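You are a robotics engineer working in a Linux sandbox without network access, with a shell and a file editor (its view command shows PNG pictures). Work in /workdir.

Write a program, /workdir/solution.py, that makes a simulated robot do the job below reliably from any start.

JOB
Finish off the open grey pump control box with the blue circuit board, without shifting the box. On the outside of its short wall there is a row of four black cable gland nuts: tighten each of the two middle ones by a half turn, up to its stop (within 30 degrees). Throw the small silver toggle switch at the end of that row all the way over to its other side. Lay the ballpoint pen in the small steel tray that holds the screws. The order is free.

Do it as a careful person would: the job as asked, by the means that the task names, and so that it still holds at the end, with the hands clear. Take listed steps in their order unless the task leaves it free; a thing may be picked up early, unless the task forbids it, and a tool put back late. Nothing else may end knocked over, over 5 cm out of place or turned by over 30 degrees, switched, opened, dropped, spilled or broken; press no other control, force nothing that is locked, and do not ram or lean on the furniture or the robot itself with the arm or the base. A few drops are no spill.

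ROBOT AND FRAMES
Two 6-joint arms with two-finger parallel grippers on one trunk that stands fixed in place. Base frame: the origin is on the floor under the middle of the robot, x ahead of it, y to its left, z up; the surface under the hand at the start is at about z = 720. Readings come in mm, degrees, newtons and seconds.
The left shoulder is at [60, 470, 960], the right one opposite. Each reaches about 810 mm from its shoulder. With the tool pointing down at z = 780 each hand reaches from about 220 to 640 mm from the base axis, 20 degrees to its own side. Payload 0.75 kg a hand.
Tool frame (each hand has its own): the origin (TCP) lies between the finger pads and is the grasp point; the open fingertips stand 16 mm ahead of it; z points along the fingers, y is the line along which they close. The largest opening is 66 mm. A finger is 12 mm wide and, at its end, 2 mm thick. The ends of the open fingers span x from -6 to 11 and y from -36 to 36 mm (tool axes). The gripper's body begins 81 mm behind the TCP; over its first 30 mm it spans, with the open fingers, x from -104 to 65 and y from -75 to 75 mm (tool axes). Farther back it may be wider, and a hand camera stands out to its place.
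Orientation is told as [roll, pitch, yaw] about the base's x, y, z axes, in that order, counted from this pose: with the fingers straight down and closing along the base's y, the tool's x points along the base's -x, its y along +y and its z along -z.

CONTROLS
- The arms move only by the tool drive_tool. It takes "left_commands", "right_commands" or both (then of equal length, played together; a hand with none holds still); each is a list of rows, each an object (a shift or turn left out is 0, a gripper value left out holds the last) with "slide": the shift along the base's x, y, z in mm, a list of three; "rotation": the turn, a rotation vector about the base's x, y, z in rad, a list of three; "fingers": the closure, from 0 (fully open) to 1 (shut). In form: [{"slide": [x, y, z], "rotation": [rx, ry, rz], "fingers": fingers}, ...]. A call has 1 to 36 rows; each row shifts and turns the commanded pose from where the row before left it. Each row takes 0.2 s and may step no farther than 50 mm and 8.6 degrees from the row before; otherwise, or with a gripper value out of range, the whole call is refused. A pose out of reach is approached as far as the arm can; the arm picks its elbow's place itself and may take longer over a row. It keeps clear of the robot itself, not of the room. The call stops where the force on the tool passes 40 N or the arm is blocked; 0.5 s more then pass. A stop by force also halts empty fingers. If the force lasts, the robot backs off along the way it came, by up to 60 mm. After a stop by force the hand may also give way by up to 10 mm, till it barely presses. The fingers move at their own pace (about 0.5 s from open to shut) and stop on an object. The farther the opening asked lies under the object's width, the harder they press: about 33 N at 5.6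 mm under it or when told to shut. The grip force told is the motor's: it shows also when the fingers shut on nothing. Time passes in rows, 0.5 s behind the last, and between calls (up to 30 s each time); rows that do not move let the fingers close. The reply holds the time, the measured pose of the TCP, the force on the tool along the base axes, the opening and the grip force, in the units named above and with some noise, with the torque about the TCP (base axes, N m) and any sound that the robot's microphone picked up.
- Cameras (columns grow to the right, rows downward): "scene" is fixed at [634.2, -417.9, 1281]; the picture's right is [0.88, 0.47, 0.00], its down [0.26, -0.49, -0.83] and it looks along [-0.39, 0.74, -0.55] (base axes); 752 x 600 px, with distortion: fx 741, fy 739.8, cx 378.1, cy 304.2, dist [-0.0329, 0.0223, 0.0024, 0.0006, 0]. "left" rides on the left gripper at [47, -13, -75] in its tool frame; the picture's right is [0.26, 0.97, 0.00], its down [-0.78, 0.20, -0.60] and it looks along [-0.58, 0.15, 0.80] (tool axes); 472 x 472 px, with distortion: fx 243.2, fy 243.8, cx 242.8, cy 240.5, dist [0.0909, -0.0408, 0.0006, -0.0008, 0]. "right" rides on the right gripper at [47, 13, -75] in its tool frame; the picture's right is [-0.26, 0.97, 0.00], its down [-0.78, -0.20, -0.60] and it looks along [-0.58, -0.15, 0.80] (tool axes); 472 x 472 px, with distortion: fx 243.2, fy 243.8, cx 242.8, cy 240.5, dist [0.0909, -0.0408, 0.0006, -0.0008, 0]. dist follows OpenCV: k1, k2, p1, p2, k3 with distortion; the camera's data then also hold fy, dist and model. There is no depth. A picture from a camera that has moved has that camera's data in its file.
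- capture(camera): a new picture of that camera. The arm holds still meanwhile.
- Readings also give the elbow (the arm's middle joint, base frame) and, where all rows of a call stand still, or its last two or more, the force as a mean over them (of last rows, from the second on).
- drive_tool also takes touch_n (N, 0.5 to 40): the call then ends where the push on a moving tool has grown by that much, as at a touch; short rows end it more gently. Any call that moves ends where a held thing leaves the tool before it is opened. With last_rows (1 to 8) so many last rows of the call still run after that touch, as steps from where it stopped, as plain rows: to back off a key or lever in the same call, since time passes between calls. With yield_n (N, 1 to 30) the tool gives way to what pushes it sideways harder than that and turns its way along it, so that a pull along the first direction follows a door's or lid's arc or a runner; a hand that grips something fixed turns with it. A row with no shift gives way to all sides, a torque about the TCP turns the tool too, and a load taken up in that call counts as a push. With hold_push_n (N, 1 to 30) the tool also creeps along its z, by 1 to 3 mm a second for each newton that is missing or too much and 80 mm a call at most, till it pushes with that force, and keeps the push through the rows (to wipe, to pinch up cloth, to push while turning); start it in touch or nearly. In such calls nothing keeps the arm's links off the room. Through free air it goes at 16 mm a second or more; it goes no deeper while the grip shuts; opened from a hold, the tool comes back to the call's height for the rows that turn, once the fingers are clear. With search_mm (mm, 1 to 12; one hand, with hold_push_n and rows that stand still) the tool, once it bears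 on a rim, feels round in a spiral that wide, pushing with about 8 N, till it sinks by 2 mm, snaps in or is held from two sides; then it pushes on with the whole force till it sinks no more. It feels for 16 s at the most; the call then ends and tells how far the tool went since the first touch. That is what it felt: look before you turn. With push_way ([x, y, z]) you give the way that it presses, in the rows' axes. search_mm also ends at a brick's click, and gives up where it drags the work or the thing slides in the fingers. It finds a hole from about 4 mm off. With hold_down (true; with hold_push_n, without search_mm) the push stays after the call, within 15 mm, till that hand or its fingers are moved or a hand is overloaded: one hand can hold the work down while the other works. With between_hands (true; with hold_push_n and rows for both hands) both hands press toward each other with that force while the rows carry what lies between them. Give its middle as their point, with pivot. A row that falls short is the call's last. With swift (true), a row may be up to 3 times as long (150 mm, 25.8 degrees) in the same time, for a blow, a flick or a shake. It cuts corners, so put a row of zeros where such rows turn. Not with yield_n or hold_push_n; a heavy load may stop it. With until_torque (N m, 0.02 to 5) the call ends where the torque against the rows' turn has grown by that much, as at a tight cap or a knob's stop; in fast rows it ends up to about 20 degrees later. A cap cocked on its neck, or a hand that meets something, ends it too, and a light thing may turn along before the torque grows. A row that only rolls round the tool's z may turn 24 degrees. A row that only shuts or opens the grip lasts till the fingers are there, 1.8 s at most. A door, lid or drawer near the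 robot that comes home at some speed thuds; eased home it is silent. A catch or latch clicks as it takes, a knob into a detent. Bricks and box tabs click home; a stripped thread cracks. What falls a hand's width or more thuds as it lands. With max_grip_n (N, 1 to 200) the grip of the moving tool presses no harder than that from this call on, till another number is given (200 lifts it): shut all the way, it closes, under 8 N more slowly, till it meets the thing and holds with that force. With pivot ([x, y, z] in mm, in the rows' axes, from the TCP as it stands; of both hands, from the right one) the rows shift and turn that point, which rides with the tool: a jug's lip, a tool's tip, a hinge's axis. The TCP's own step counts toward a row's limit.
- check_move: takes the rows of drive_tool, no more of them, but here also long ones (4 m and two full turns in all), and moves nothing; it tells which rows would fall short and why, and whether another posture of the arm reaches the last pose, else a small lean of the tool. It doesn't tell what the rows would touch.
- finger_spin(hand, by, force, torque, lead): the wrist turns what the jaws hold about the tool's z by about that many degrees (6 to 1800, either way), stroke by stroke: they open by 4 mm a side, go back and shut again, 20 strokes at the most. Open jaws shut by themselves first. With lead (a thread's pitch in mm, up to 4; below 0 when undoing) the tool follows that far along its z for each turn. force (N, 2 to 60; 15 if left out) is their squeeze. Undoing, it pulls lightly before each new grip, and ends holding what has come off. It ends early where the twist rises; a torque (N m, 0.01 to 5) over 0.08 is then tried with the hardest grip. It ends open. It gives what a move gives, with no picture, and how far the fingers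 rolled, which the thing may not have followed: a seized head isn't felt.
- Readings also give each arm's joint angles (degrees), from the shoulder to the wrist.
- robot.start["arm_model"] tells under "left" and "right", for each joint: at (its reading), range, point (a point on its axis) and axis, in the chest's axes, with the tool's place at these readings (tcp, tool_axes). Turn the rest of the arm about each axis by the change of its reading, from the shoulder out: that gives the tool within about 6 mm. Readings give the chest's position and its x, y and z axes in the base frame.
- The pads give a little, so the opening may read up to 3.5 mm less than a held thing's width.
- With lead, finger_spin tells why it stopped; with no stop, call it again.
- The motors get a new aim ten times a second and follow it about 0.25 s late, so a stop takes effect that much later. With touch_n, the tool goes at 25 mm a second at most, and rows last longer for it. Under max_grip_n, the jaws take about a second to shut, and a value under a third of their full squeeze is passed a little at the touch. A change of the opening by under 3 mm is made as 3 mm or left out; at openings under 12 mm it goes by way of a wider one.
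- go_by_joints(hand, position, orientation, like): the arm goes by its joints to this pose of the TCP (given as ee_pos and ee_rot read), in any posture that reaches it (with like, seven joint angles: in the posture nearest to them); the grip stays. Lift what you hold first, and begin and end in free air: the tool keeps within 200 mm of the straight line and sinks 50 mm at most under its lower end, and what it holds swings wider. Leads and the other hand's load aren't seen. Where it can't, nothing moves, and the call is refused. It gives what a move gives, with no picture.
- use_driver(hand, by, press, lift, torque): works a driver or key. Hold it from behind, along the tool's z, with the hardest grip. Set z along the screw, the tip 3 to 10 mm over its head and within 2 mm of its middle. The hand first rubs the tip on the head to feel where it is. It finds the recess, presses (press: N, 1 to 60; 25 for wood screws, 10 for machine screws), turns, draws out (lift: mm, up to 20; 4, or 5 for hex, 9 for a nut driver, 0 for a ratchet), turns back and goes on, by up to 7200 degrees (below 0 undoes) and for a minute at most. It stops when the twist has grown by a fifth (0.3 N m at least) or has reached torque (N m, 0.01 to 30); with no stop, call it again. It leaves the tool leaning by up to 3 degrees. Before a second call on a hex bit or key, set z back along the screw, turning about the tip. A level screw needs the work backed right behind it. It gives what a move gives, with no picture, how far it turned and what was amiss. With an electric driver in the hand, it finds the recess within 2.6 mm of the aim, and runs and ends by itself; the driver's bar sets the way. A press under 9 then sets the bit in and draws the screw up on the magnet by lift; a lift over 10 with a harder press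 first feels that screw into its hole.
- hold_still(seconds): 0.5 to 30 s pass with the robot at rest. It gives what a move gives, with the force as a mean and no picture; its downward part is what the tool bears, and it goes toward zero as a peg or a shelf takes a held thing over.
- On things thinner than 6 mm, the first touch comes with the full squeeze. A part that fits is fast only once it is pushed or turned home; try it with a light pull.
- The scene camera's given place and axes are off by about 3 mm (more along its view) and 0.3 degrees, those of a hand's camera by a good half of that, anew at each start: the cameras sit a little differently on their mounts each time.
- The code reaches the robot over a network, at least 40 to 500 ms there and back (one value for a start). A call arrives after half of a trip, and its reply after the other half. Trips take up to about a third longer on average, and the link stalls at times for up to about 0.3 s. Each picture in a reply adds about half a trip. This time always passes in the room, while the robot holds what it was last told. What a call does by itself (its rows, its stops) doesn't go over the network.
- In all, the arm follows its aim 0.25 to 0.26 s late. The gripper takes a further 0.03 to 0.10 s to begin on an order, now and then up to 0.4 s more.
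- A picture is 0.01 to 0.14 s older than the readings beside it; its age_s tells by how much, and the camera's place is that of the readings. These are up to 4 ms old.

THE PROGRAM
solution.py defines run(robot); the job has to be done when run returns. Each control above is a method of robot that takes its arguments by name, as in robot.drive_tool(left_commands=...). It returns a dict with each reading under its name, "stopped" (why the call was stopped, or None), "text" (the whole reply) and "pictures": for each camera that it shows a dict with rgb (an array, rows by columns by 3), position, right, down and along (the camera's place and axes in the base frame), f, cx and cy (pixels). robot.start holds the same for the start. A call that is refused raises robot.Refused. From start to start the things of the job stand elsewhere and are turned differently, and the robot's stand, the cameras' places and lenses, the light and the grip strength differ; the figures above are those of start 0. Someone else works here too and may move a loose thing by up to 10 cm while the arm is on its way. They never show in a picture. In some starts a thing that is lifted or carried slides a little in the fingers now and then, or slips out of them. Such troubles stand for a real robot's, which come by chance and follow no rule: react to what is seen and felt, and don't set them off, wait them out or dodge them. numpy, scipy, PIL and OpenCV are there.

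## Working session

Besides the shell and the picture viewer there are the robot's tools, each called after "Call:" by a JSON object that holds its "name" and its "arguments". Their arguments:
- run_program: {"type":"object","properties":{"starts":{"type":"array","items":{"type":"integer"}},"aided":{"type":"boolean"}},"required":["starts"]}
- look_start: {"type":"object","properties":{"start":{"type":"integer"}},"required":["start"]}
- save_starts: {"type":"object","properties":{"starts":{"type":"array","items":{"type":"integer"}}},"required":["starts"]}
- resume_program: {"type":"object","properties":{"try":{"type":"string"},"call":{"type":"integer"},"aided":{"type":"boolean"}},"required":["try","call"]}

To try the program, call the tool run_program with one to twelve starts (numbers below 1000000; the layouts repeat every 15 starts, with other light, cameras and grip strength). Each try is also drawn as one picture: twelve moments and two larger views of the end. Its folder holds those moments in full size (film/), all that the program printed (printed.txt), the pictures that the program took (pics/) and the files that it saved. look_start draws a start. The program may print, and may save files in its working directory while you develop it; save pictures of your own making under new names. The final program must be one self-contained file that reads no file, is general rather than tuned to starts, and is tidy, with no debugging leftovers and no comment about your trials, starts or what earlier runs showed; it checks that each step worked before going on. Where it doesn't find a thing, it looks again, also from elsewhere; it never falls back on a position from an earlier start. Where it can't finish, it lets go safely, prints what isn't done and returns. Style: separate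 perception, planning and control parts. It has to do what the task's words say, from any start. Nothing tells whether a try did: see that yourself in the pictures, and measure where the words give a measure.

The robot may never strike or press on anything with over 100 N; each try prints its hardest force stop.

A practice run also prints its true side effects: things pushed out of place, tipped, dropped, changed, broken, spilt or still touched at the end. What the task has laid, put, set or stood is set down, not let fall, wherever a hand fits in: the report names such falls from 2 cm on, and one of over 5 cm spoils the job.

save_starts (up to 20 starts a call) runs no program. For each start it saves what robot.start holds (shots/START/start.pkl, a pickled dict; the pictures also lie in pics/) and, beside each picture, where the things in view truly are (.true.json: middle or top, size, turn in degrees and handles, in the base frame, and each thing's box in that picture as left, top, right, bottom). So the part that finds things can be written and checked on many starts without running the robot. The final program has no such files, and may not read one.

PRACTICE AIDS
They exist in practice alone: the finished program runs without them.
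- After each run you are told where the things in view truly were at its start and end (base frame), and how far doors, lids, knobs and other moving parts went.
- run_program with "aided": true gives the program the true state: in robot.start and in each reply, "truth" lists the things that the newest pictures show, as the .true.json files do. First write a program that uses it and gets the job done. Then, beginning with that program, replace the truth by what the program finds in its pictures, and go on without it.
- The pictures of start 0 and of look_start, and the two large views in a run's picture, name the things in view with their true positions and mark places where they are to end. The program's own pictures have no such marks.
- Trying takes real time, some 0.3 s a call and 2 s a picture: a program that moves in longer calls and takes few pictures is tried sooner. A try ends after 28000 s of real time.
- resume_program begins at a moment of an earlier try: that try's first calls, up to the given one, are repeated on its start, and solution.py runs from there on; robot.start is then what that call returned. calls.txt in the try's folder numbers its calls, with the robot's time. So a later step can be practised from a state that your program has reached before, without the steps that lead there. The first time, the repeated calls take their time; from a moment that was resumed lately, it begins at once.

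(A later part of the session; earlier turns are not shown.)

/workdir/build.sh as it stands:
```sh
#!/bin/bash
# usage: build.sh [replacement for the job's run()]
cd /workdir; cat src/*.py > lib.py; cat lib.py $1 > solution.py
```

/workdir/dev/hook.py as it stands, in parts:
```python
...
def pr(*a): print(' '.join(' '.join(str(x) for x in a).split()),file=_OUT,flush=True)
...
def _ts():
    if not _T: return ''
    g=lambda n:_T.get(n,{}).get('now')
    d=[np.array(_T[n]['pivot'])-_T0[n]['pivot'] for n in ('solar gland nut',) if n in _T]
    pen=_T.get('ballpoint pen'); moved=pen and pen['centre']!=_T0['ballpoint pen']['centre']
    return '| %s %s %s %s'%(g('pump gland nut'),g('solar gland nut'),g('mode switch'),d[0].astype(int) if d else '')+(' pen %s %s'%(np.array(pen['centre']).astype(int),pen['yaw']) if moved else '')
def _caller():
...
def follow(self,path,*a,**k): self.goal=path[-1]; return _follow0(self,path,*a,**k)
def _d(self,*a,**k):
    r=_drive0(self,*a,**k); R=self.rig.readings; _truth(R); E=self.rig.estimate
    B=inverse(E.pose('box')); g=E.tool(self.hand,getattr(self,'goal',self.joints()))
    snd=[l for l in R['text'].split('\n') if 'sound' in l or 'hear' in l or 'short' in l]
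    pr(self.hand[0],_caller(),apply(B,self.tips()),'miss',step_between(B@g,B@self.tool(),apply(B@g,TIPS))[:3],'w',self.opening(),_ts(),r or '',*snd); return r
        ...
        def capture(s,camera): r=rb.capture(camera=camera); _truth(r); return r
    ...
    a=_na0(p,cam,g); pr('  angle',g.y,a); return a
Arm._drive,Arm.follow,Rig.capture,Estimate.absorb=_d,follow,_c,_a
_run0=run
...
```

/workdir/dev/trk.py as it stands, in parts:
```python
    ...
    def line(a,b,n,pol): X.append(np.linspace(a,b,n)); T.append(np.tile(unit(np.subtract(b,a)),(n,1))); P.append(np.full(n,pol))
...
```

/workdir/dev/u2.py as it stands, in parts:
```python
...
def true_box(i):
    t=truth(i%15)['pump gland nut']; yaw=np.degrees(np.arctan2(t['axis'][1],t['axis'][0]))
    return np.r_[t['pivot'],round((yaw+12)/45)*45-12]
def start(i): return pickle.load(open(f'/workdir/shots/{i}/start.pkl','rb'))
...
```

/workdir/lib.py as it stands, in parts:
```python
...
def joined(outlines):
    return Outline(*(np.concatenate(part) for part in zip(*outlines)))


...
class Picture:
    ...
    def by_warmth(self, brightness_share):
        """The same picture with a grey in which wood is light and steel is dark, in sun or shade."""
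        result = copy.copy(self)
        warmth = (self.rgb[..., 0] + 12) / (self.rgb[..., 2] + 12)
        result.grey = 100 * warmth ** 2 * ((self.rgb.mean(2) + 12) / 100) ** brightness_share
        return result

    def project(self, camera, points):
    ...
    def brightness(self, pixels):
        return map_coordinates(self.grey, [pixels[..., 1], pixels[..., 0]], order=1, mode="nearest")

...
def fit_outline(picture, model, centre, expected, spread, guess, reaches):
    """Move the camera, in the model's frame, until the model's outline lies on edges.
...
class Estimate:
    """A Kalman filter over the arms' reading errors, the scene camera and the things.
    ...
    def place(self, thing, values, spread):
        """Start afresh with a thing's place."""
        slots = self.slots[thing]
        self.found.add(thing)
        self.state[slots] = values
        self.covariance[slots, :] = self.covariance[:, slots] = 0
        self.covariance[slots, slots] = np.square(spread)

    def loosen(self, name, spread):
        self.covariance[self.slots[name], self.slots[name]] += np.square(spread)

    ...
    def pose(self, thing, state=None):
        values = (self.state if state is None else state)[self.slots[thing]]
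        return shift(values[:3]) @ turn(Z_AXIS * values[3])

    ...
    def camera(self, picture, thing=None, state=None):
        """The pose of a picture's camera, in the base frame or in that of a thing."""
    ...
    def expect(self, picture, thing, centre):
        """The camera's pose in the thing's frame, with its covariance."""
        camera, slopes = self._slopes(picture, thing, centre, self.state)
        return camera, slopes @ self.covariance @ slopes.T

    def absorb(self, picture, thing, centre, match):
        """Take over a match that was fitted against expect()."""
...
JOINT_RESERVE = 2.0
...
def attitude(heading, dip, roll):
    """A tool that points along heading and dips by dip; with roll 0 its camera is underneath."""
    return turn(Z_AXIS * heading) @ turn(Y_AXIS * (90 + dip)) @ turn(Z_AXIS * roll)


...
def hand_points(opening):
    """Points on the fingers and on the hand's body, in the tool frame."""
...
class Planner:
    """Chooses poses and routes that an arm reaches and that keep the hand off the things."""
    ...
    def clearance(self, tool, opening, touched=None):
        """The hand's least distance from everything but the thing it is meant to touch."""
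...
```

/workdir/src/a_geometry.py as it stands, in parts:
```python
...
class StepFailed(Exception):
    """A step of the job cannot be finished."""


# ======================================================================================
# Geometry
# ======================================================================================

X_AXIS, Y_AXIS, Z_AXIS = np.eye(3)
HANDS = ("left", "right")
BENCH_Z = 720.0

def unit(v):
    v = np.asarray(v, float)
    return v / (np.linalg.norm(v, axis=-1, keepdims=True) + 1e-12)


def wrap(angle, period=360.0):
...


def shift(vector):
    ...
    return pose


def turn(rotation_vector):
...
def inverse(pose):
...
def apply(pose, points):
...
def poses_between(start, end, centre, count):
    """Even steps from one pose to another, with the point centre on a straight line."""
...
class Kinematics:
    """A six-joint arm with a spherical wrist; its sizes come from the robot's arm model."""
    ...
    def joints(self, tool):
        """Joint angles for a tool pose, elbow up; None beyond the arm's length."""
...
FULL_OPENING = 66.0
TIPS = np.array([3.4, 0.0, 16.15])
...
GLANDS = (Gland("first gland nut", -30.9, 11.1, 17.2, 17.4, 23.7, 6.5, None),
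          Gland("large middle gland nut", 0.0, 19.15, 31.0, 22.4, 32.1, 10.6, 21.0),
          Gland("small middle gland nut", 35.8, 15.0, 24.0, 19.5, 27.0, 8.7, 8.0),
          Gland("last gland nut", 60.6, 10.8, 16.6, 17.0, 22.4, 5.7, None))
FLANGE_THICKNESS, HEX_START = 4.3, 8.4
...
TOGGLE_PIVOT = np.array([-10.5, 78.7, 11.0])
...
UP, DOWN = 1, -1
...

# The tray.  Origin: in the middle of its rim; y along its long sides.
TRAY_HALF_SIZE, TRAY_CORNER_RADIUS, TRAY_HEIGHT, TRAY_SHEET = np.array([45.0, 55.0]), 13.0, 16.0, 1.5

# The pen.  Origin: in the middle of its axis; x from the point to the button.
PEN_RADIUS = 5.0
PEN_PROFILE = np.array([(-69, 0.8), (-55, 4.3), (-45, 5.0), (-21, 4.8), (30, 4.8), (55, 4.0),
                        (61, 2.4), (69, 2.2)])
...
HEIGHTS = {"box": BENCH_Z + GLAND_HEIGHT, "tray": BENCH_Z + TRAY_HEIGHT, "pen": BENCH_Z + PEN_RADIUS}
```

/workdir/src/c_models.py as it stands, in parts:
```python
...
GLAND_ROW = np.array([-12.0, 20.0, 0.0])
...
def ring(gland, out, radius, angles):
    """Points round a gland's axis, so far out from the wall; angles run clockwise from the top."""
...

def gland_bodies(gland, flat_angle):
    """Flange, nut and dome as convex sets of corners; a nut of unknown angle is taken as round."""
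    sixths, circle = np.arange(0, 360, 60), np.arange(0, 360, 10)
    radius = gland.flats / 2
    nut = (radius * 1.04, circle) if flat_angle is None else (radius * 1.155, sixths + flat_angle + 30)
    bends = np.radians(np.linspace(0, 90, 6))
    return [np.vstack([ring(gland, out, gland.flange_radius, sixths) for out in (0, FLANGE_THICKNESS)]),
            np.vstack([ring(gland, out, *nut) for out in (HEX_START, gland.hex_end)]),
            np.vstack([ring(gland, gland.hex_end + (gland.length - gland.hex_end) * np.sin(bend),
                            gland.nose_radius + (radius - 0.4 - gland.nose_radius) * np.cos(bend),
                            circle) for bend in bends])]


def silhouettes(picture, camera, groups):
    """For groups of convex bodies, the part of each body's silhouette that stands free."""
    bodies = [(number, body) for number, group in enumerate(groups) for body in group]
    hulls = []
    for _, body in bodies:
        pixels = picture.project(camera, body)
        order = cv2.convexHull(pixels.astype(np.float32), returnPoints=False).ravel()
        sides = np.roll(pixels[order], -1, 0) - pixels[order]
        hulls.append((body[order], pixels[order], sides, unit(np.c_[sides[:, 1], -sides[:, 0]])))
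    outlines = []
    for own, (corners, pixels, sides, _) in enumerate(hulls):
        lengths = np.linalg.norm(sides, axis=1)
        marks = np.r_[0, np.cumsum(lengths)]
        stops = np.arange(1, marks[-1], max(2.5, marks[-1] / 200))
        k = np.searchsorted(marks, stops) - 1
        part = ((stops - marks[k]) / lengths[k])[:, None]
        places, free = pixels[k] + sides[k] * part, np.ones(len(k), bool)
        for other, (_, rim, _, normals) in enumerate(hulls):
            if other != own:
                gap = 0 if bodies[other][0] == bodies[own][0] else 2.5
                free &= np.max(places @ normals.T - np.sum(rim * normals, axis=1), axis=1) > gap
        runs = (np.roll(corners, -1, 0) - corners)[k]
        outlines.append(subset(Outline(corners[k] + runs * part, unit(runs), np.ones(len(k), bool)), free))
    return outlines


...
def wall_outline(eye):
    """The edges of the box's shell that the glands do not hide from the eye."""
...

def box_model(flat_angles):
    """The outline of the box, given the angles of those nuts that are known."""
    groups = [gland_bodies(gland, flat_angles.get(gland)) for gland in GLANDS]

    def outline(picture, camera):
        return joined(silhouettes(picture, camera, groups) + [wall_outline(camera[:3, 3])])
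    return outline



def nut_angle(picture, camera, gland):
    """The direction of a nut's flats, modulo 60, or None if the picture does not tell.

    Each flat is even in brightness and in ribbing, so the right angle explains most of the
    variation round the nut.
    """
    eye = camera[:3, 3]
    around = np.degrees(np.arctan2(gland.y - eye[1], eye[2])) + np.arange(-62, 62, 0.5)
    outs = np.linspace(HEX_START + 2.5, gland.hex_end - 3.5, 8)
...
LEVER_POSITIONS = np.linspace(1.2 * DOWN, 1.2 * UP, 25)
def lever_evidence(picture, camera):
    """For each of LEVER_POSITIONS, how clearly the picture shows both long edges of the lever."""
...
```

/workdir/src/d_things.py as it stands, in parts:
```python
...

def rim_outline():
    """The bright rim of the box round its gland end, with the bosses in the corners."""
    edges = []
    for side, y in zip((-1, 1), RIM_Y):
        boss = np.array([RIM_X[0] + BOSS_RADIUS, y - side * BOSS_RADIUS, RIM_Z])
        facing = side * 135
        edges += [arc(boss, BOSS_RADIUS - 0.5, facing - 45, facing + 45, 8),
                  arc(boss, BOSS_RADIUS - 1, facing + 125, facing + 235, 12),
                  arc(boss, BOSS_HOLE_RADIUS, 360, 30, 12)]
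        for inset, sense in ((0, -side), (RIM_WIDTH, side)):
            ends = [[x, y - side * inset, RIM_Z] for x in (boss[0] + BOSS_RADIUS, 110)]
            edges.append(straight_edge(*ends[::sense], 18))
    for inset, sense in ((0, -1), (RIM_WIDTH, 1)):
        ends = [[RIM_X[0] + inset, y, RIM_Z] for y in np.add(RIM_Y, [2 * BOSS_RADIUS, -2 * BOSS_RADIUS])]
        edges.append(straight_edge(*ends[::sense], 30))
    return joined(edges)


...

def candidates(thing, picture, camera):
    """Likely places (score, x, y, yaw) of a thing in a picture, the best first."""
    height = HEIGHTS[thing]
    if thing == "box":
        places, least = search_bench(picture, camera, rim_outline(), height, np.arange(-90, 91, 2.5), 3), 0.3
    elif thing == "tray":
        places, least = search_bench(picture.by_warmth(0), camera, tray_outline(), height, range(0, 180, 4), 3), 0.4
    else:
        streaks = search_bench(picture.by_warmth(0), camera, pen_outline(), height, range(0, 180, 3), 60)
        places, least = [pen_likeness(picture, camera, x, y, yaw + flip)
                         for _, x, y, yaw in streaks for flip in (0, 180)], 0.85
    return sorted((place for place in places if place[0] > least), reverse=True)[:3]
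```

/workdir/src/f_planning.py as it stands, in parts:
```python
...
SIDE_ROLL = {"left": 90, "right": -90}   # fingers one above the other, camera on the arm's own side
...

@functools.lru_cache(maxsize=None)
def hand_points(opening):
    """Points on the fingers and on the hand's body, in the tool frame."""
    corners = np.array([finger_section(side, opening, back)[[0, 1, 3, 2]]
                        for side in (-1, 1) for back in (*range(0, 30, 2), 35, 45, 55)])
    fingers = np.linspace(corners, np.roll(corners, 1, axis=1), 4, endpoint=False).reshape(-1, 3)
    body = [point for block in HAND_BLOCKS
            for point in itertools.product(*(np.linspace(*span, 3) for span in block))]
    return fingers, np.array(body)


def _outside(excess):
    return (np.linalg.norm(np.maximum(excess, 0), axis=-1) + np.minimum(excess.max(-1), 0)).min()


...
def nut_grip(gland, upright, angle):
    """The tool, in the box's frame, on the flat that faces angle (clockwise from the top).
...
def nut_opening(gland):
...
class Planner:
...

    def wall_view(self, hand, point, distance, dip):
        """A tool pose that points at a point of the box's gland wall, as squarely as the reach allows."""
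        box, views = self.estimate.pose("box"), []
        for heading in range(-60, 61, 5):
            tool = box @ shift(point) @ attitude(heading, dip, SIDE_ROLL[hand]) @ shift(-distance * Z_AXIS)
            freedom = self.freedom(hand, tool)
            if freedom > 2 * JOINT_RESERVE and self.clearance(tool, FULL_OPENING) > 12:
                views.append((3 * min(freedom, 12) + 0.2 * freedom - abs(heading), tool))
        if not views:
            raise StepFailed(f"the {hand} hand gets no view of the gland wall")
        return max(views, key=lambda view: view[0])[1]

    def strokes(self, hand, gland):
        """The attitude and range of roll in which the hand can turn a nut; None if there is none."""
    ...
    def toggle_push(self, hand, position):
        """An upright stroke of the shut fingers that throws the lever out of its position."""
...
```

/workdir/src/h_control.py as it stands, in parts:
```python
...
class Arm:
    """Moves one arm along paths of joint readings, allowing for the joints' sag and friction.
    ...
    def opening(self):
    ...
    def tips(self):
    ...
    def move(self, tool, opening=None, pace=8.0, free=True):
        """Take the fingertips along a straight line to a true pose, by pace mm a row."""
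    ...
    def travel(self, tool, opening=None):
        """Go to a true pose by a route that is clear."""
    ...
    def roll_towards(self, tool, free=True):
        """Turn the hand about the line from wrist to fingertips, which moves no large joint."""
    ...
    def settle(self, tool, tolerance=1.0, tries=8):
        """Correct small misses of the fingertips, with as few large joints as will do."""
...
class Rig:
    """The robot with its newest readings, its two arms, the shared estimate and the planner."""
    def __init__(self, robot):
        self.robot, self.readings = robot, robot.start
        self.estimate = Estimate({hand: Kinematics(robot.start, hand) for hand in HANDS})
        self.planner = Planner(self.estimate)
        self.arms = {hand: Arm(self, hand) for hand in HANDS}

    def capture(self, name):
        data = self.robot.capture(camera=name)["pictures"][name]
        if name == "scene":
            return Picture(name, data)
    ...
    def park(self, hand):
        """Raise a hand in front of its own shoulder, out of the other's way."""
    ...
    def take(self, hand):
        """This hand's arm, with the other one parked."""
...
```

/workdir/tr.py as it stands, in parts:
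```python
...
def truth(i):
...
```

```bash
cd /workdir && python3 - <<'E'
s=open('src/a_geometry.py').read()
s=s.replace('''# The tray.  Origin: in the middle of its rim; y along its long sides.
''','''# The tray.  Origin: in the middle of its rim; y along its long sides, x towards the screws' heads.
''')
s=s.replace('''16.0, 1.5
''','''16.0, 1.5
SCREW_SHANKS = ((-18, 7), (-42, 42), (-16, -8))
SCREW_HEADS = ((7, 18), (-42, 42), (-16, -3))
''')
open('src/a_geometry.py','w').write(s)
E
cat > src/g_penplan.py <<'E'


CARRY_LIFT = 35.0   # the pen travels low, just clear of the things on the bench

Pick = namedtuple("Pick", "merit grip lean")
Lay = namedtuple("Lay", "merit rest roll")
Errand = namedtuple("Errand", "merit pick lay")


def pen_grip(heading, rake, lean):
    """The tool in the pen's frame, raked along it and leant about it, its tips on the bench."""
    tool = turn(X_AXIS * lean) @ turn(Y_AXIS * rake) @ attitude(heading, 90, 0) @ shift(-TIPS)
    lowest = apply(tool, hand_points(round(2 * PEN_RADIUS))[0])[:, 2].min()
    return tool @ shift(Z_AXIS * (lowest + PEN_RADIUS) / -tool[2, 2])


def pen_rests():
    """The pen's poses in the tray, which is too short for it.

    One end lies on the floor beside the screws, and the other leans on the far rim.
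    """
    for side, heading in itertools.product((-1, 1), (0, 180)):
        floor = np.array([-29.0, -44.0 * side, TRAY_SHEET + 2 - TRAY_HEIGHT])
        way = unit([-4.0, TRAY_HALF_SIZE[1] * side, PEN_RADIUS] - floor)
        yaw, rise = np.degrees([np.arctan2(way[1], way[0]), np.arcsin(way[2])])
        yield (shift(floor + PEN_PROFILE[-1, 0] * way) @ turn(Z_AXIS * yaw) @ turn(Y_AXIS * -rise)
               @ turn(Z_AXIS * heading))


def gap_in_tray(points):
    """How far points stand above the tray's floor, walls and screws."""
    heights = np.where(np.any(np.abs(points[:, :2]) > TRAY_HALF_SIZE - 5, axis=1), 0, TRAY_SHEET - TRAY_HEIGHT)
    for block in (SCREW_SHANKS, SCREW_HEADS):
        low, high = np.transpose(block)
        heights[np.all((points > low - 2) & (points < high + 2), axis=1, where=[True, True, False])] = high[2]
    return np.min(points[:, 2] - heights)


def yaw_of(pose):
    return np.degrees(np.arctan2(pose[1, 0], pose[0, 0]))


class PenPlanner:
    """Chooses how one hand takes the pen, carries it and lays it down."""

    def __init__(self, planner, hand):
        self.planner, self.estimate, self.hand = planner, planner.estimate, hand

    def _ease(self, tools):
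        """A merit for the reach and the room that these poses leave; None if either is too small."""
        freedom = min(self.planner.freedom(self.hand, tool) for tool in tools)
        if freedom < 2 * JOINT_RESERVE:
            return None
        room = min(self.planner.clearance(tool, PEN_OPENING, "bench") for tool in tools)
        return 2 * min(freedom, 14) + 2 * min(room, 20) if room > 6 else None

    def picks(self):
        pen = self.estimate.pose("pen")
        for heading, rake, lean in itertools.product((0, 180), range(-50, 51, 10), range(-14, 15, 7)):
            grip = pen_grip(heading, rake, lean)
            ease = self._ease([pen @ grip, pen @ grip @ shift(-PEN_STANDOFF * Z_AXIS)])
            if ease is not None:
                yield Pick(ease - 0.015 * rake ** 2 - 0.15 * lean ** 2, grip, lean)

    def lays(self, pick):
        tray, fingers = self.estimate.pose("tray"), hand_points(PEN_RELEASE)[0]
        for rest, lean in itertools.product(pen_rests(), range(-36, 37, 12)):
            roll = lean - pick.lean
            tool = rest @ turn(X_AXIS * roll) @ pick.grip
            ease = self._ease([tray @ tool])
            if ease is not None:
                drop = max(1.5, 2 - gap_in_tray(apply(tool, fingers)))
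                yield Lay(ease - 0.01 * lean ** 2 - 2 * drop + 10 * rest[2, 0], shift(drop * Z_AXIS) @ rest, roll)

    def carry(self, grip, start, end, roll):
        """Tool poses that take the pen, level, from over one pose to over another; None if none do."""
        swivel = wrap(yaw_of(end) - yaw_of(start))
        first_roll = np.degrees(np.arctan2(start[2, 1], start[2, 2]))
        for swivel in (swivel, swivel - 360 * np.sign(swivel)):
            count = int(max(np.linalg.norm((end - start)[:2, 3]) / 12, abs(swivel) / 4, 3))
            stations = np.linspace([*start[:2, 3], yaw_of(start), first_roll],
                                   [*end[:2, 3], yaw_of(start) + swivel, roll], count + 1)
            tools = [shift([x, y, HEIGHTS["pen"] + CARRY_LIFT]) @ turn(Z_AXIS * yaw) @ turn(X_AXIS * twist) @ grip
                     for x, y, yaw, twist in stations]
            if self._ease(tools) is not None:
                return tools
        return None

    def errand(self):
        """The best pick and lay with a way between them; None if this hand has none."""
        pen, tray = self.estimate.pose("pen"), self.estimate.pose("tray")
        errands = [Errand(pick.merit + lay.merit, pick, lay) for pick in self.picks() for lay in self.lays(pick)]
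        errands.sort(key=lambda errand: -errand.merit)
        return next((errand for errand in errands
                     if self.carry(errand.pick.grip, pen, tray @ errand.lay.rest, errand.lay.roll)), None)
E
sed -i 's/^CARRY_LIFT = 35.0 /PEN_OPENING, PEN_RELEASE, PEN_STANDOFF = 26, 17, 45.0\nCARRY_LIFT = 35.0 /' src/g_penplan.py
./build.sh ""; cd dev; cat > t40.py <<'E'
from u2 import *
import time
from multiprocessing import Pool
S=start(0)
def f(a):
    i,k=a; rng=np.random.default_rng(i*100+k); T=truth(i)
    E=Estimate({h:Kinematics(S,h) for h in HANDS}); E.place('box',true_box(i),[1]*4)
    v={n:np.r_[T[m]['centre'][:2],HEIGHTS[n],T[m]['yaw']] for n,m in (('pen','ballpoint pen'),('tray','screw tray'))}
    if k:
        n=['pen','tray'][k%2]; an=rng.uniform(0,6.3); v[n][:2]+=rng.uniform(40,100)*np.r_[np.cos(an),np.sin(an)]; v[n][0]=max(v[n][0],{'pen':220,'tray':245}[n]); v[n][3]+=rng.uniform(-30,30)
        for h in HANDS: E.state[E.slots[h]]=rng.normal(size=12)*E.ARM_SPREAD*.7
    for n in v: E.place(n,v[n],[1]*4)
    o=[]; t=time.time()
    for h in HANDS:
        e=PenPlanner(Planner(E),h).errand()
        if e: o.append('%s m%d rake%d lean%d>%d z%.0f'%(h[0],e.merit,np.degrees(np.arcsin(e.pick.grip[0,2])),e.pick.lean,e.lay.roll+e.pick.lean,e.lay.rest[2,3]))
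        else: o.append('%s none(%d)'%(h[0],len(list(PenPlanner(Planner(E),h).picks()))))
    return i,k,v['pen'][[0,1,3]].astype(int),v['tray'][[0,1,3]].astype(int),o,round(time.time()-t,1)
if __name__=='__main__':
    K=Kinematics(S,'left'); print(K.upper,K.fore,K.hand,K.limits.ravel())
    R=Pool(2).map(f,[(i,k) for i in range(15) for k in range(9)])
    for r in R:
        if r[1]==0 or all('none' in o for o in r[4]): print(*r)
E
python3 t40.py
```

```text
305.81052957672983 300.04777952852777 199.71361996619063 [-175.  175. -104.   70.    2.  178. -175.  175. -105.  126. -175.  175.]
0 0 [414  47 154] [382 266  27] ['l m133 rake0 lean0>0 z1', 'r none(6)'] 2.3
1 0 [ 379 -136  147] [338 103 121] ['l m72 rake-30 lean14>0 z1', 'r m124 rake-19 lean0>-12 z1'] 1.6
2 0 [ 327   12 -173] [354 229 -28] ['l m134 rake0 lean0>0 z1', 'r none(37)'] 2.8
3 0 [ 269 -158  -24] [ 264  174 -150] ['l none(0)', 'r m85 rake-40 lean0>12 z1'] 0.6
3 1 [ 269 -158  -24] [ 245  204 -159] ['l none(0)', 'r none(43)'] 0.8
3 3 [ 269 -158  -24] [ 278  237 -131] ['l none(0)', 'r none(43)'] 0.8
4 0 [ 564 -188   41] [ 319   46 -167] ['l none(0)', 'r m129 rake10 lean0>-12 z2'] 0.8
5 0 [ 378 -176  139] [382 -39 -20] ['l none(0)', 'r m134 rake0 lean0>0 z1'] 2.5
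6 0 [223 -68  53] [ 345  100 -178] ['l m99 rake-29 lean7>12 z1', 'r m95 rake-29 lean7>0 z1'] 0.8
7 0 [ 250   -7 -112] [281 183  31] ['l m120 rake19 lean-7>0 z1', 'r none(10)'] 1.7
7 4 [ 220   54 -100] [281 183  31] ['l none(0)', 'r none(0)'] 0.8
7 8 [220  20 -87] [281 183  31] ['l none(0)', 'r none(0)'] 0.8
8 0 [282  59 -16] [506  45 121] ['l m122 rake-9 lean0>24 z2', 'r m79 rake-30 lean7>-24 z2'] 1.1
9 0 [ 284 -172  -23] [275 100 -78] ['l none(0)', 'r m122 rake0 lean0>24 z4'] 1.0
10 0 [ 351 -136  103] [418 122   1] ['l m105 rake-29 lean0>0 z1', 'r m100 rake-30 lean0>24 z3'] 1.1
11 0 [ 284 -137  -65] [247  62 113] ['l m104 rake20 lean-7>0 z1', 'r m132 rake0 lean0>12 z1'] 2.2
11 8 [ 220 -105  -83] [247  62 113] ['l none(0)', 'r none(0)'] 0.8
12 0 [356 -64  74] [350  91  61] ['l m120 rake-19 lean-7>0 z1', 'r m124 rake9 lean0>-12 z1'] 2.1
13 0 [ 227 -241  -59] [361  92 126] ['l none(0)', 'r m84 rake-30 lean-14>12 z1'] 1.1
13 2 [ 220 -246  -74] [361  92 126] ['l none(0)', 'r none(1)'] 0.6
14 0 [ 252 -107  -17] [252  58 -16] ['l m76 rake0 lean-14>-24 z2', 'r m119 rake-19 lean0>-24 z2'] 1.4
```

```bash
cd /workdir && python3 - <<'E'
s=open('src/a_geometry.py').read()
s=s.replace('''    """A step of the job cannot be finished."""
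''','''    """A step of the job cannot be finished."""


class NotSeen(StepFailed):
    """A closer look does not show a thing where it was thought to be."""

    def __init__(self, thing):
        super().__init__(f"the {thing} is not seen where it should be")
        self.thing = thing
''')
open('src/a_geometry.py','w').write(s)

s=open('src/c_models.py').read()
a=s.index("def gland_bodies"); b=s.index("def silhouettes")
s=s[:a]+'''@functools.lru_cache(maxsize=None)
def gland_bodies(gland):
    """Flange, nut and dome as convex sets of corners; the nut, which turns, is taken as round."""
    sixths, circle = np.arange(0, 360, 60), np.arange(0, 360, 10)
    radius = gland.flats / 2
    bends = np.radians(np.linspace(0, 90, 6))
    return [np.vstack([ring(gland, out, gland.flange_radius, sixths) for out in (0, FLANGE_THICKNESS)]),
            np.vstack([ring(gland, out, 1.04 * radius, circle) for out in (HEX_START, gland.hex_end)]),
            np.vstack([ring(gland, gland.hex_end + (gland.length - gland.hex_end) * np.sin(bend),
                            gland.nose_radius + (radius - 0.4 - gland.nose_radius) * np.cos(bend),
                            circle) for bend in bends])]


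'''+s[b:]
a=s.index("def box_model"); b=s.index("def nut_angle")
s=s[:a]+'''def box_outline(picture, camera):
    groups = [gland_bodies(gland) for gland in GLANDS]
    return joined(silhouettes(picture, camera, groups) + [wall_outline(camera[:3, 3])])


'''+s[b:]
open('src/c_models.py','w').write(s)

s=open('src/d_things.py').read()
a=s.index("def candidates")
s=s[:a]+'''def heads_side(picture, camera):
    """1 if the screws' heads lie towards the tray's x, else -1; they are warmer in colour."""
    warmth = picture.by_warmth(0)
    levels = []
    for side in (-1, 1):
        x, y = np.meshgrid(side * np.arange(8.0, 18), np.arange(-42.0, 43))
        levels.append(np.log(warmth.brightness(picture.project(camera, np.stack([x, y, 0 * x - 8], -1)))).mean())
    return 1 if levels[1] > levels[0] else -1


# How a thing is matched: its outline, the point that matters most, the grey in which its edges
# show best, and the least support that counts as seeing it.
Model = namedtuple("Model", "outline centre prepare least_support")
MODELS = {"box": Model(box_outline, GLAND_ROW, lambda picture: picture, 0.3),
          "tray": Model(tray_outline, np.zeros(3), lambda picture: picture.by_warmth(0), 0.3),
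          "pen": Model(pen_outline, np.zeros(3), lambda picture: picture.by_warmth(0.6), 0.3)}


'''+s[a:]
open('src/d_things.py','w').write(s)

s=open('src/f_planning.py').read()
s=s.replace('''    def wall_view(self, hand, point, distance, dip):
        """A tool pose that points at a point of the box's gland wall, as squarely as the reach allows."""
''','''    def wall_view(self, hand, point, distance, dip, aside):
        """A tool pose that points at a point of the gland wall, about so far from the arm's side."""
''').replace("0.2 * freedom - abs(heading), tool))","0.2 * freedom - abs(heading - wanted), tool))").replace('''        box, views = self.estimate.pose("box"), []
''','''        box, views, wanted = self.estimate.pose("box"), [], -aside * np.sign(SIDE_ROLL[hand])
''')
open('src/f_planning.py','w').write(s)

s=open('src/g_penplan.py').read()
s=s.replace("range(-14, 15, 7)","range(-21, 22, 7)")
open('src/g_penplan.py','w').write(s)

s=open('src/h_control.py').read()
s=s.replace('''        self.arms = {hand: Arm(self, hand) for hand in HANDS}
''','''        self.arms = {hand: Arm(self, hand) for hand in HANDS}
        self.sightings, self.refuted = {}, []
        for hand in HANDS:
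            self.capture(hand)
''')
s+='''
    def look(self, hand, thing, needed=True):
        """Correct the estimate from a hand's picture of a thing.

        Gives the picture and its camera in the thing's frame; None if the thing is not made
        out and the look is not needed.
        """
        picture, model = self.capture(hand), MODELS[thing]
        match = best_match(model.prepare(picture), model.outline, model.centre,
                           *self.estimate.expect(picture, thing, model.centre))
        if match.support < model.least_support:
            if needed:
                raise NotSeen(thing)
            return None
        self.estimate.absorb(picture, thing, model.centre, match)
        return picture, match.camera

    def _overviews(self):
        """Pictures of the bench: the scene camera's, then the hands' from several places."""
        for hand in HANDS:
            self.park(hand)
        yield self.capture("scene")
        for (x, y), hand in itertools.product(((280, 170), (470, 170), (270, 0), (420, 20)), HANDS):
            place = [x, y * np.sign(SIDE_ROLL[hand]), BENCH_Z + 290]
            self.take(hand).travel(shift(place) @ attitude(0, 84, 0), FULL_OPENING)
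            yield self.capture(hand)

    def spot(self, thing, picture):
        """Take the likeliest place of a thing in a picture that has not proved wrong before."""
        model = MODELS[thing]
        for _, x, y, yaw in candidates(thing, picture, self.estimate.camera(picture)):
            if not any(old[:2] == (thing, picture.name) and np.hypot(old[2] - x, old[3] - y) < 15
                       for old in self.refuted):
                self.sightings[thing] = (thing, picture.name, x, y)
                self.estimate.place(thing, [x, y, HEIGHTS[thing], yaw], [40, 40, 0.5, 8])
                expected, spread = self.estimate.expect(picture, thing, model.centre)
                outline = rim_outline if thing == "box" else model.outline
                self.estimate.absorb(picture, thing, model.centre, fit_outline(
                    model.prepare(picture), outline, model.centre, expected, spread, expected, (3, 2, 2)))
                self.estimate.loosen(thing, [3, 3, 0, 1])
                return True
        return False

    def locate(self, thing):
        """Search for a thing unless its place is known."""
        if thing not in self.sightings and not any(self.spot(thing, picture) for picture in self._overviews()):
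            raise StepFailed(f"the {thing} is not found")

    def refute(self, thing):
        self.refuted.append(self.sightings.pop(thing))
'''
open('src/h_control.py','w').write(s)
s=open('src/d_things.py').read()
s=s.replace("def rim_outline():","def rim_outline(_picture=None, _camera=None):")
open('src/d_things.py','w').write(s)
E
cat > src/j_job.py <<'E'


# ======================================================================================
# The job
# ======================================================================================

HALF_TURN = 180.0
OVERTURN = 20.0      # by which the fingers slip on round a nut that has met its stop
NUT_SQUEEZE = 3.0    # newtons: enough to turn a nut, too little to drag the box
PEN_SQUEEZE = 25.0
ATTEMPTS = 6


def best_hand(plan):
    """The hand for which plan(hand) gives the best result."""
    merits = {hand: result.merit for hand in HANDS if (result := plan(hand))}
    if not merits:
        raise StepFailed("neither hand reaches it")
    return max(merits, key=merits.get)


def required(plan):
    if plan is None:
        raise StepFailed("the hand does not reach it")
    return plan


def view_wall(rig, arm, point, distance, dip, aside=0):
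    """Look at a point of the gland wall, and from other places if the first does not do."""
    for farther, steeper in ((0, 0), (40, 12), (15, -8)):
        arm.travel(rig.planner.wall_view(arm.hand, point, distance + farther, dip + steeper, aside), FULL_OPENING)
        if view := rig.look(arm.hand, "box", needed=False):
            return view
    raise NotSeen("box")


class NutTurner:
    """Tightens one gland nut stroke by stroke, keeping count of the turn that is still to go."""

    def __init__(self, rig, gland):
        self.rig, self.gland, self.task = rig, gland, f"tighten the {gland.name}"
        self.middle = np.array([-gland.hex_end, gland.y, 0.0])
        self.arm = self.plan = None
        self.to_go = HALF_TURN

    def attempt(self):
        rig = self.rig
        rig.locate("box")
        self.arm = rig.take(best_hand(lambda hand: rig.planner.strokes(hand, self.gland)))
        for distance in (140, 70):
            view_wall(rig, self.arm, self.middle, distance, 55)
        self.plan = required(rig.planner.strokes(self.arm.hand, self.gland))
        if self.to_go > 0:
            self._work()
        self.to_go = self._seen_shortfall()
        if self.to_go:
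            raise StepFailed(f"it seems to be {self.to_go:.0f} degrees from its stop")

    def _seen_shortfall(self):
        """How far the flats stand from where the stop would leave them; 0 if no view objects."""
        angles = [nut_angle(*view_wall(self.rig, self.arm, self.middle, distance, 55), self.gland)
                  for distance in (55, 85)]
        shortfalls = [(self.gland.stop_angle - angle) % 60 for angle in angles if angle is not None]
        return max(shortfalls) if shortfalls and all(15 < rest < 45 for rest in shortfalls) else 0

    def _grip_pose(self, angle, offset=(0, 0, 0)):
        return self.rig.estimate.pose("box") @ shift(offset) @ nut_grip(self.gland, self.plan.attitude, angle)

    def _next_stroke(self):
        """The flat to take, and the angles at which the fingers take it and leave it."""
        first, last = self.plan.first, self.plan.last
        earliest = min(first - 10, last - 75)
        flat = earliest + (self.gland.stop_angle - self.to_go - earliest) % 60
        start = max(flat, first)
        return flat, start, np.clip(flat + self.to_go + OVERTURN, start + 8, last)

    def _holds(self):
        return -2 < self.arm.opening() - self.gland.flats < 6

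    def _stroke(self):
        """Roll back, grip, roll on and let go; the angle at which the fingers end."""
        arm = self.arm
        flat, start, end = self._next_stroke()
        arm.roll_towards(self._grip_pose(start))
        self.rig.look(arm.hand, "box", needed=False)
        if arm.settle(self._grip_pose(start)):
            arm.grip(0, NUT_SQUEEZE)
        if self._holds():
            arm.roll_towards(self._grip_pose(end), free=False)
            if self._holds():
                self.to_go -= end - flat
        else:
            end = start
        arm.grip(nut_opening(self.gland))
        self.rig.look(arm.hand, "box", needed=False)
        return end

    def _work(self):
        """Go in, make the strokes that take the nut to its stop, and come out again."""
        arm, angle = self.arm, self._next_stroke()[1]
        standoff = -26 * self.plan.attitude[:3, 2] * [1, 1, 0.4]
        arm.travel(self._grip_pose(angle, standoff), nut_opening(self.gland))
        self.rig.look(arm.hand, "box")
        arm.settle(self._grip_pose(angle, standoff), 1.5)
        try:
            arm.move(self._grip_pose(angle), pace=4)
            for _ in range(10):
                angle = self._stroke()
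                if self.to_go < -OVERTURN / 2:
                    return
                arm.settle(self._grip_pose(angle), 1.8)
            raise StepFailed("the fingers keep slipping off it")
        finally:
            arm.move(self._grip_pose(angle, standoff), nut_opening(self.gland), pace=4)


class ToggleThrower:
    """Pushes the toggle's lever through its middle detent to the stop on the other side."""

    task = "throw the toggle switch"

    def __init__(self, rig):
        self.rig = rig
        self.origin = None

    def attempt(self):
        rig = self.rig
        rig.locate("box")
        arm = rig.take(best_hand(lambda hand: rig.planner.toggle_push(hand, self.origin or UP)))
        view_wall(rig, arm, GLAND_ROW + 30 * Y_AXIS, 120, 50)
        if self.origin is None:
            self.origin = UP if self._seen_position(arm) > 0 else DOWN
        self._push(arm, required(rig.planner.toggle_push(arm.hand, self.origin)))
        if self._seen_position(arm) * self.origin > -0.75:
            raise StepFailed("its lever is not seen at the other side")

    def _seen_position(self, arm):
        point = TOGGLE_PIVOT - [8, 8, 0]
        evidence = sum(lever_evidence(*view_wall(self.rig, arm, point, *view))
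                       for view in ((50, 30, 25), (45, 36, 38), (60, 28, 45)))
        return LEVER_POSITIONS[evidence.argmax()]

    def _push(self, arm, push):
        """The arm is soft, so the aim runs on well past the stop while the tips are kept on line."""
        def placed(tool, offset=(0, 0, 0)):
            return self.rig.estimate.pose("box") @ shift(offset) @ tool

        standoff, lead = -25 * push.start[:3, 2] * [1, 1, 0.4], np.zeros(3)
        arm.grip(0, NUT_SQUEEZE)
        arm.travel(placed(push.start, standoff))
        self.rig.look(arm.hand, "box")
        try:
            arm.move(placed(push.start), pace=4)
            self.rig.look(arm.hand, "box", needed=False)
            arm.settle(placed(push.start), 1.2)
            for tool in poses_between(push.start, shift(-12 * self.origin * Z_AXIS) @ push.end, TOGGLE_PIVOT, 11):
                arm.move(placed(tool, lead), pace=2, free=False)
                miss = apply(tool, TIPS) - apply(inverse(self.rig.estimate.pose("box")), arm.tips())
                lead = np.clip(lead + 0.6 * miss, -3, 3) * [1, 1, 0]
        finally:
            arm.move(placed(push.start), pace=4)
            arm.move(placed(push.start, standoff), pace=4)


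class PenMover:
    """Takes the pen from the bench and lays it in the tray."""

    task = "lay the pen in the tray"

    def __init__(self, rig):
        self.rig, self.estimate = rig, rig.estimate
        self.arm = self.planner = None

    def attempt(self):
        rig = self.rig
        rig.locate("tray")
        rig.locate("pen")
        self.arm = rig.take(best_hand(lambda hand: PenPlanner(rig.planner, hand).errand()))
        self.planner = PenPlanner(rig.planner, self.arm.hand)
        errand = required(self.planner.errand())
        if heads_side(*self._view("tray", errand.lay.rest @ turn(X_AXIS * errand.lay.roll) @ errand.pick.grip)) < 0:
            self.estimate.state[self.estimate.slots["tray"][3]] += 180
        self._view("pen", required(self.planner.errand()).pick.grip)
        errand = required(self.planner.errand())
        self._pick(errand.pick)
        self._lay(errand.pick, errand.lay)

    def _view(self, thing, tool, distance=105):
        """Look at a thing from farther back, with the hand turned as in this pose in its frame."""
        view = self.estimate.pose(thing) @ shift(-tool[:3, 3]) @ tool @ shift([10, 0, -distance])
        self.arm.travel(view, FULL_OPENING)
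        return self.rig.look(self.arm.hand, thing)

    def _check_hold(self):
        if not PEN_RADIUS < self.arm.opening() < 3 * PEN_RADIUS:
            raise StepFailed("it is not between the fingers")

    def _pick(self, pick):
        arm = self.arm

        def backed_off(distance):
            return self.estimate.pose("pen") @ pick.grip @ shift(-distance * Z_AXIS)

        arm.travel(backed_off(PEN_STANDOFF), PEN_OPENING)
        self.rig.look(arm.hand, "pen")
        arm.move(backed_off(20), pace=4)
        self.rig.look(arm.hand, "pen")
        arm.settle(backed_off(20), 1.5)
        del self.rig.sightings["pen"]
        arm.move(shift(-2.5 * Z_AXIS) @ backed_off(0), pace=3, free=False)
        arm.grip(0, PEN_SQUEEZE)
        arm.move(shift(CARRY_LIFT * Z_AXIS) @ backed_off(0), pace=5)
        self._check_hold()
        self.rig.capture(arm.hand)

    def _lay(self, pick, lay):
        arm = self.arm
        release = lay.rest @ turn(X_AXIS * lay.roll) @ pick.grip

        def above(height):
            return shift(height * Z_AXIS) @ self.estimate.pose("tray") @ release

        way = required(self.planner.carry(pick.grip, self.estimate.pose("pen"), self.estimate.pose("tray") @ lay.rest, lay.roll))
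        arm.follow([self.estimate.joints(arm.hand, tool) for tool in way])
        self._check_hold()
        self.rig.look(arm.hand, "tray")
        arm.move(above(19), pace=4)
        self._check_hold()
        self.rig.look(arm.hand, "tray")
        arm.settle(above(19), 1.5)
        arm.move(above(0), pace=3, free=False)
        arm.grip(PEN_RELEASE)
        arm.move(above(10) @ shift(-35 * Z_AXIS), pace=4)
        self._view("tray", release)


def run(robot):
    rig = Rig(robot)
    for step in (NutTurner(rig, GLANDS[1]), NutTurner(rig, GLANDS[2]), ToggleThrower(rig), PenMover(rig)):
        for _ in range(ATTEMPTS):
            try:
                step.attempt()
                break
            except StepFailed as failure:
                reason = failure
                if isinstance(failure, NotSeen):
                    rig.refute(failure.thing)
        else:
            print(f"Not done: {step.task}: {reason}.")
    for hand in HANDS:
        rig.park(hand)
E
cat > dev/x6.py <<'E'

def run(robot):
    rig=Rig(robot)
    step=PenMover(rig)
    for _ in range(3):
        try: rig.locate('box'); step.attempt(); break
        except StepFailed as f:
            pr('FAILED',f); print('FAILED',f)
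            if isinstance(f,NotSeen): rig.refute(f.thing)
    for h in HANDS: rig.park(h)
    rig.capture('scene')
E
python3 - <<'E'
s=open('/workdir/dev/hook.py').read()
s=s.replace("' pen %s %s'%(np.array(pen['centre']).astype(int),pen['yaw'])","' pen %s %s %s'%(np.array(pen['centre']).astype(int),pen['yaw'],pen.get('foot_top_z'))")
s=s.replace("B=inverse(E.pose('box'));","B=np.eye(4) if 'tray' in E.found else inverse(E.pose('box'));")
s=s.replace("Arm._drive,Arm.follow,Rig.capture,Estimate.absorb=_d","""_bm0=best_match
def best_match(p,model,c,e,sp):
    m=_bm0(p,model,c,e,sp); pr('  match',getattr(p,'number',''),model.__name__,round(m.support,2),round(m.strain,1)); return m
Arm._drive,Arm.follow,Rig.capture,Estimate.absorb=_d""")
open('/workdir/dev/hook.py','w').write(s)
E
./build.sh "dev/x6.py dev/hook.py"; python3 -c "import lib"
```

```text
(no output)
```

Call:
{"name": "run_program", "arguments": {"starts": [16,28,18], "aided": true}}

```text
start 16: the program ran to its end; ended at 119 s after 43 calls; force stops 0; side effects: none; picture: runs/016_start16/film.png
truly, at the start (base frame, mm): ballpoint pen middle [379.0, -136.0, 724.0], turned 147.0 degrees; screw tray middle [338.0, 103.0, 728.0], turned 121.0 degrees; pump gland nut middle [542.0, 7.0, 767.0], turned to 0.0 degrees (shut 0.0, open 180.0); solar gland nut middle [552.0, 42.0, 767.0], turned to 0.0 degrees (shut 0.0, open 180.0); mode switch middle [556.0, 85.0, 784.0], turned to -25.0 degrees (shut -25.0, open 25.0); knurled cover screw middle [347.0, 112.0, 728.0], turned 169.0 degrees; knurled cover screw middle [327.0, 101.0, 728.0], turned 169.0 degrees; knurled cover screw middle [367.0, 124.0, 728.0], turned 169.0 degrees; knurled cover screw middle [308.0, 89.0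, 728.0], turned 169.0 degrees; sensor gland nut middle [539.0, -24.0, 767.0], turned to 0.0 degrees (shut 0.0, open 180.0); minus array plug middle [501.0, -80.0, 729.0], turned 171.0 degrees; battery gland nut middle [559.0, 66.0, 767.0], turned to 0.0 degrees (shut 0.0, open 180.0); black array lead middle [467.0, 282.0, 723.0]; plus array plug middle [468.0, -321.0, 729.0], turned 0.0 degrees; speed knob middle [642.0, -61.0, 773.0], turned to 0.0 degrees (shut 0.0, open 270.0); W fork lug middle [498.0, 355.0, 724.0], turned -33.0 degrees
truly, at the end (base frame, mm): ballpoint pen middle [328.0, 83.0, 736.0], turned -164.0 degrees; screw tray middle [338.0, 103.0, 728.0], turned 121.0 degrees; pump gland nut middle [542.0, 7.0, 767.0], turned to 0.0 degrees (shut 0.0, open 180.0); solar gland nut middle [552.0, 42.0, 767.0], turned to 0.0 degrees (shut 0.0, open 180.0); plus array plug middle [468.0, -321.0, 729.0], turned 0.0 degrees; black array lead middle [467.0, 282.0, 723.0]; V fork lug middle [530.0, 355.0, 724.0], turned -27.0 degrees; P+ fork lug middle [525.0, -455.0, 724.0], turned 114.0 degrees; red array lead middle [490.0, -593.0, 723.0]; P- fork lug middle [463.0, 625.0, 724.0], turned -5.0 degrees; U fork lug middle [562.0, 355.0, 724.0], turned -22.0 degrees; knurled cover screw middle [367.0, 124.0, 728.0], turned 169.0 degrees; knurled cover screw middle [347.0, 113.0, 728.0], turned 169.0 degrees
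truly, parts that move: pump gland nut turns from 0 (shut) to 180 (open) degrees: 0 at the start, 0 to 0 on the way, 0 at the end; solar gland nut turns from 0 (shut) to 180 (open) degrees: 0 at the start, 0 to 0 on the way, 0 at the end; mode switch turns from -25 (shut) to 25 (open) degrees: -25 at the start, -25 to -25 on the way, -25 at the end; sensor gland nut turns from 0 (shut) to 180 (open) degrees: 0 at the start, 0 to 0 on the way, 0 at the end; battery gland nut turns from 0 (shut) to 180 (open) degrees: 0 at the start, 0 to 0 on the way, 0 at the end; speed knob turns from 0 (shut) to 270 (open) degrees: 0 at the start, 0 to 0 on the way, 0 at the end; timer knob turns from 0 (shut) to 270 (open) degrees: 0 at the start, 0 to 0 on the way, 0 at the end

start 28: the program ran to its end; ended at 119 s after 38 calls; force stops 0; side effects: none; picture: runs/016_start28/film.png
truly, at the start (base frame, mm): ballpoint pen middle [227.0, -241.0, 724.0], turned -59.0 degrees; screw tray middle [361.0, 92.0, 728.0], turned 126.0 degrees; pump gland nut middle [542.0, -93.0, 767.0], turned to 0.0 degrees (shut 0.0, open 180.0); solar gland nut middle [552.0, -58.0, 767.0], turned to 0.0 degrees (shut 0.0, open 180.0); mode switch middle [556.0, -15.0, 784.0], turned to -25.0 degrees (shut -25.0, open 25.0); knurled cover screw middle [332.0, 75.0, 728.0], turned 175.0 degrees; knurled cover screw middle [351.0, 89.0, 728.0], turned 175.0 degrees; knurled cover screw middle [369.0, 102.0, 728.0], turned 175.0 degrees; knurled cover screw middle [388.0, 116.0, 728.0], turned 175.0 degrees; sensor gland nut middle [539.0, -124.0, 767.0], turned to 0.0 degrees (shut 0.0, open 180.0); minus array plug middle [501.0, -180.0, 729.0], turned 171.0 degrees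; battery gland nut middle [559.0, -34.0, 767.0], turned to 0.0 degrees (shut 0.0, open 180.0); black array lead middle [467.0, 182.0, 723.0]; speed knob middle [642.0, -161.0, 773.0], turned to 0.0 degrees (shut 0.0, open 270.0); plus array plug middle [468.0, -421.0, 729.0], turned 0.0 degrees; W fork lug middle [498.0, 255.0, 724.0], turned -33.0 degrees
truly, at the end (base frame, mm): ballpoint pen middle [390.0, 99.0, 737.0], turned -130.0 degrees; screw tray middle [361.0, 92.0, 728.0], turned 126.0 degrees; pump gland nut middle [542.0, -93.0, 767.0], turned to 0.0 degrees (shut 0.0, open 180.0); solar gland nut middle [552.0, -58.0, 767.0], turned to 0.0 degrees (shut 0.0, open 180.0); mode switch middle [556.0, -15.0, 784.0], turned to -25.0 degrees (shut -25.0, open 25.0); plus array plug middle [468.0, -421.0, 729.0], turned 0.0 degrees; P+ fork lug middle [525.0, -555.0, 724.0], turned 114.0 degrees; W fork lug middle [498.0, 255.0, 724.0], turned -33.0 degrees; V fork lug middle [530.0, 255.0, 724.0], turned -27.0 degrees; black array lead middle [467.0, 182.0, 723.0]; minus array plug middle [501.0, -180.0, 729.0], turned 171.0 degrees; knurled cover screw middle [388.0, 116.0, 728.0], turned 175.0 degrees
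truly, parts that move: pump gland nut turns from 0 (shut) to 180 (open) degrees: 0 at the start, 0 to 0 on the way, 0 at the end; solar gland nut turns from 0 (shut) to 180 (open) degrees: 0 at the start, 0 to 0 on the way, 0 at the end; mode switch turns from -25 (shut) to 25 (open) degrees: -25 at the start, -25 to -25 on the way, -25 at the end; sensor gland nut turns from 0 (shut) to 180 (open) degrees: 0 at the start, 0 to 0 on the way, 0 at the end; battery gland nut turns from 0 (shut) to 180 (open) degrees: 0 at the start, 0 to 0 on the way, 0 at the end; speed knob turns from 0 (shut) to 270 (open) degrees: 0 at the start, 0 to 0 on the way, 0 at the end; timer knob turns from 0 (shut) to 270 (open) degrees: 0 at the start, 0 to 0 on the way, 0 at the end

start 18: the program ran to its end; ended at 86 s after 33 calls; force stops 0; side effects: none; picture: runs/016_start18/film.png
truly, at the start (base frame, mm): ballpoint pen middle [269.0, -158.0, 724.0], turned -24.0 degrees; screw tray middle [264.0, 174.0, 728.0], turned -150.0 degrees; pump gland nut middle [542.0, 57.0, 767.0], turned to 0.0 degrees (shut 0.0, open 180.0); solar gland nut middle [552.0, 92.0, 767.0], turned to 0.0 degrees (shut 0.0, open 180.0); mode switch middle [556.0, 135.0, 784.0], turned to -25.0 degrees (shut -25.0, open 25.0); black array lead middle [467.0, 332.0, 723.0]; W fork lug middle [498.0, 405.0, 724.0], turned -33.0 degrees; knurled cover screw middle [243.0, 203.0, 728.0], turned -102.0 degrees; knurled cover screw middle [255.0, 183.0, 728.0], turned -102.0 degrees; V fork lug middle [530.0, 405.0, 724.0], turned -27.0 degrees; knurled cover screw middle [266.0, 163.0, 728.0], turned -102.0 degrees; knurled cover screw middle [277.0, 143.0, 728.0], turned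 -102.0 degrees; U fork lug middle [562.0, 405.0, 724.0], turned -22.0 degrees; sensor gland nut middle [539.0, 26.0, 767.0], turned to 0.0 degrees (shut 0.0, open 180.0); battery gland nut middle [559.0, 116.0, 767.0], turned to 0.0 degrees (shut 0.0, open 180.0); minus array plug middle [501.0, -30.0, 729.0], turned 171.0 degrees
truly, at the end (base frame, mm): ballpoint pen middle [287.0, 165.0, 736.0], turned -74.0 degrees; screw tray middle [264.0, 174.0, 728.0], turned -150.0 degrees; pump gland nut middle [542.0, 57.0, 767.0], turned to 0.0 degrees (shut 0.0, open 180.0); solar gland nut middle [552.0, 92.0, 767.0], turned to 0.0 degrees (shut 0.0, open 180.0); mode switch middle [556.0, 135.0, 784.0], turned to -25.0 degrees (shut -25.0, open 25.0); black array lead middle [467.0, 332.0, 723.0]; W fork lug middle [498.0, 405.0, 724.0], turned -33.0 degrees; plus array plug middle [468.0, -271.0, 729.0], turned 0.0 degrees; red array lead middle [490.0, -543.0, 723.0]; P+ fork lug middle [525.0, -405.0, 724.0], turned 114.0 degrees; V fork lug middle [530.0, 405.0, 724.0], turned -27.0 degrees; knurled cover screw middle [243.0, 203.0, 728.0], turned -102.0 degrees; knurled cover screw middle [255.0, 183.0, 728.0], turned -102.0 degrees; U fork lug middle [562.0, 405.0, 724.0], turned -22.0 degrees; knurled cover screw middle [266.0, 163.0, 728.0], turned -102.0 degrees; knurled cover screw middle [277.0, 143.0, 728.0], turned -102.0 degrees
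truly, parts that move: pump gland nut turns from 0 (shut) to 180 (open) degrees: 0 at the start, 0 to 0 on the way, 0 at the end; solar gland nut turns from 0 (shut) to 180 (open) degrees: 0 at the start, 0 to 0 on the way, 0 at the end; mode switch turns from -25 (shut) to 25 (open) degrees: -25 at the start, -25 to -25 on the way, -25 at the end; sensor gland nut turns from 0 (shut) to 180 (open) degrees: 0 at the start, 0 to 0 on the way, 0 at the end; battery gland nut turns from 0 (shut) to 180 (open) degrees: 0 at the start, 0 to 0 on the way, 0 at the end; TANK terminal screw turns from 0 (shut) to 360 (open) degrees: 0 at the start, 0 to 0 on the way, 0 at the end; COM2 terminal screw turns from 0 (shut) to 360 (open) degrees: 0 at the start, 0 to 0 on the way, 0 at the end; COM1 terminal screw turns from 0 (shut) to 360 (open) degrees: 0 at the start, 0 to 0 on the way, 0 at the end
```

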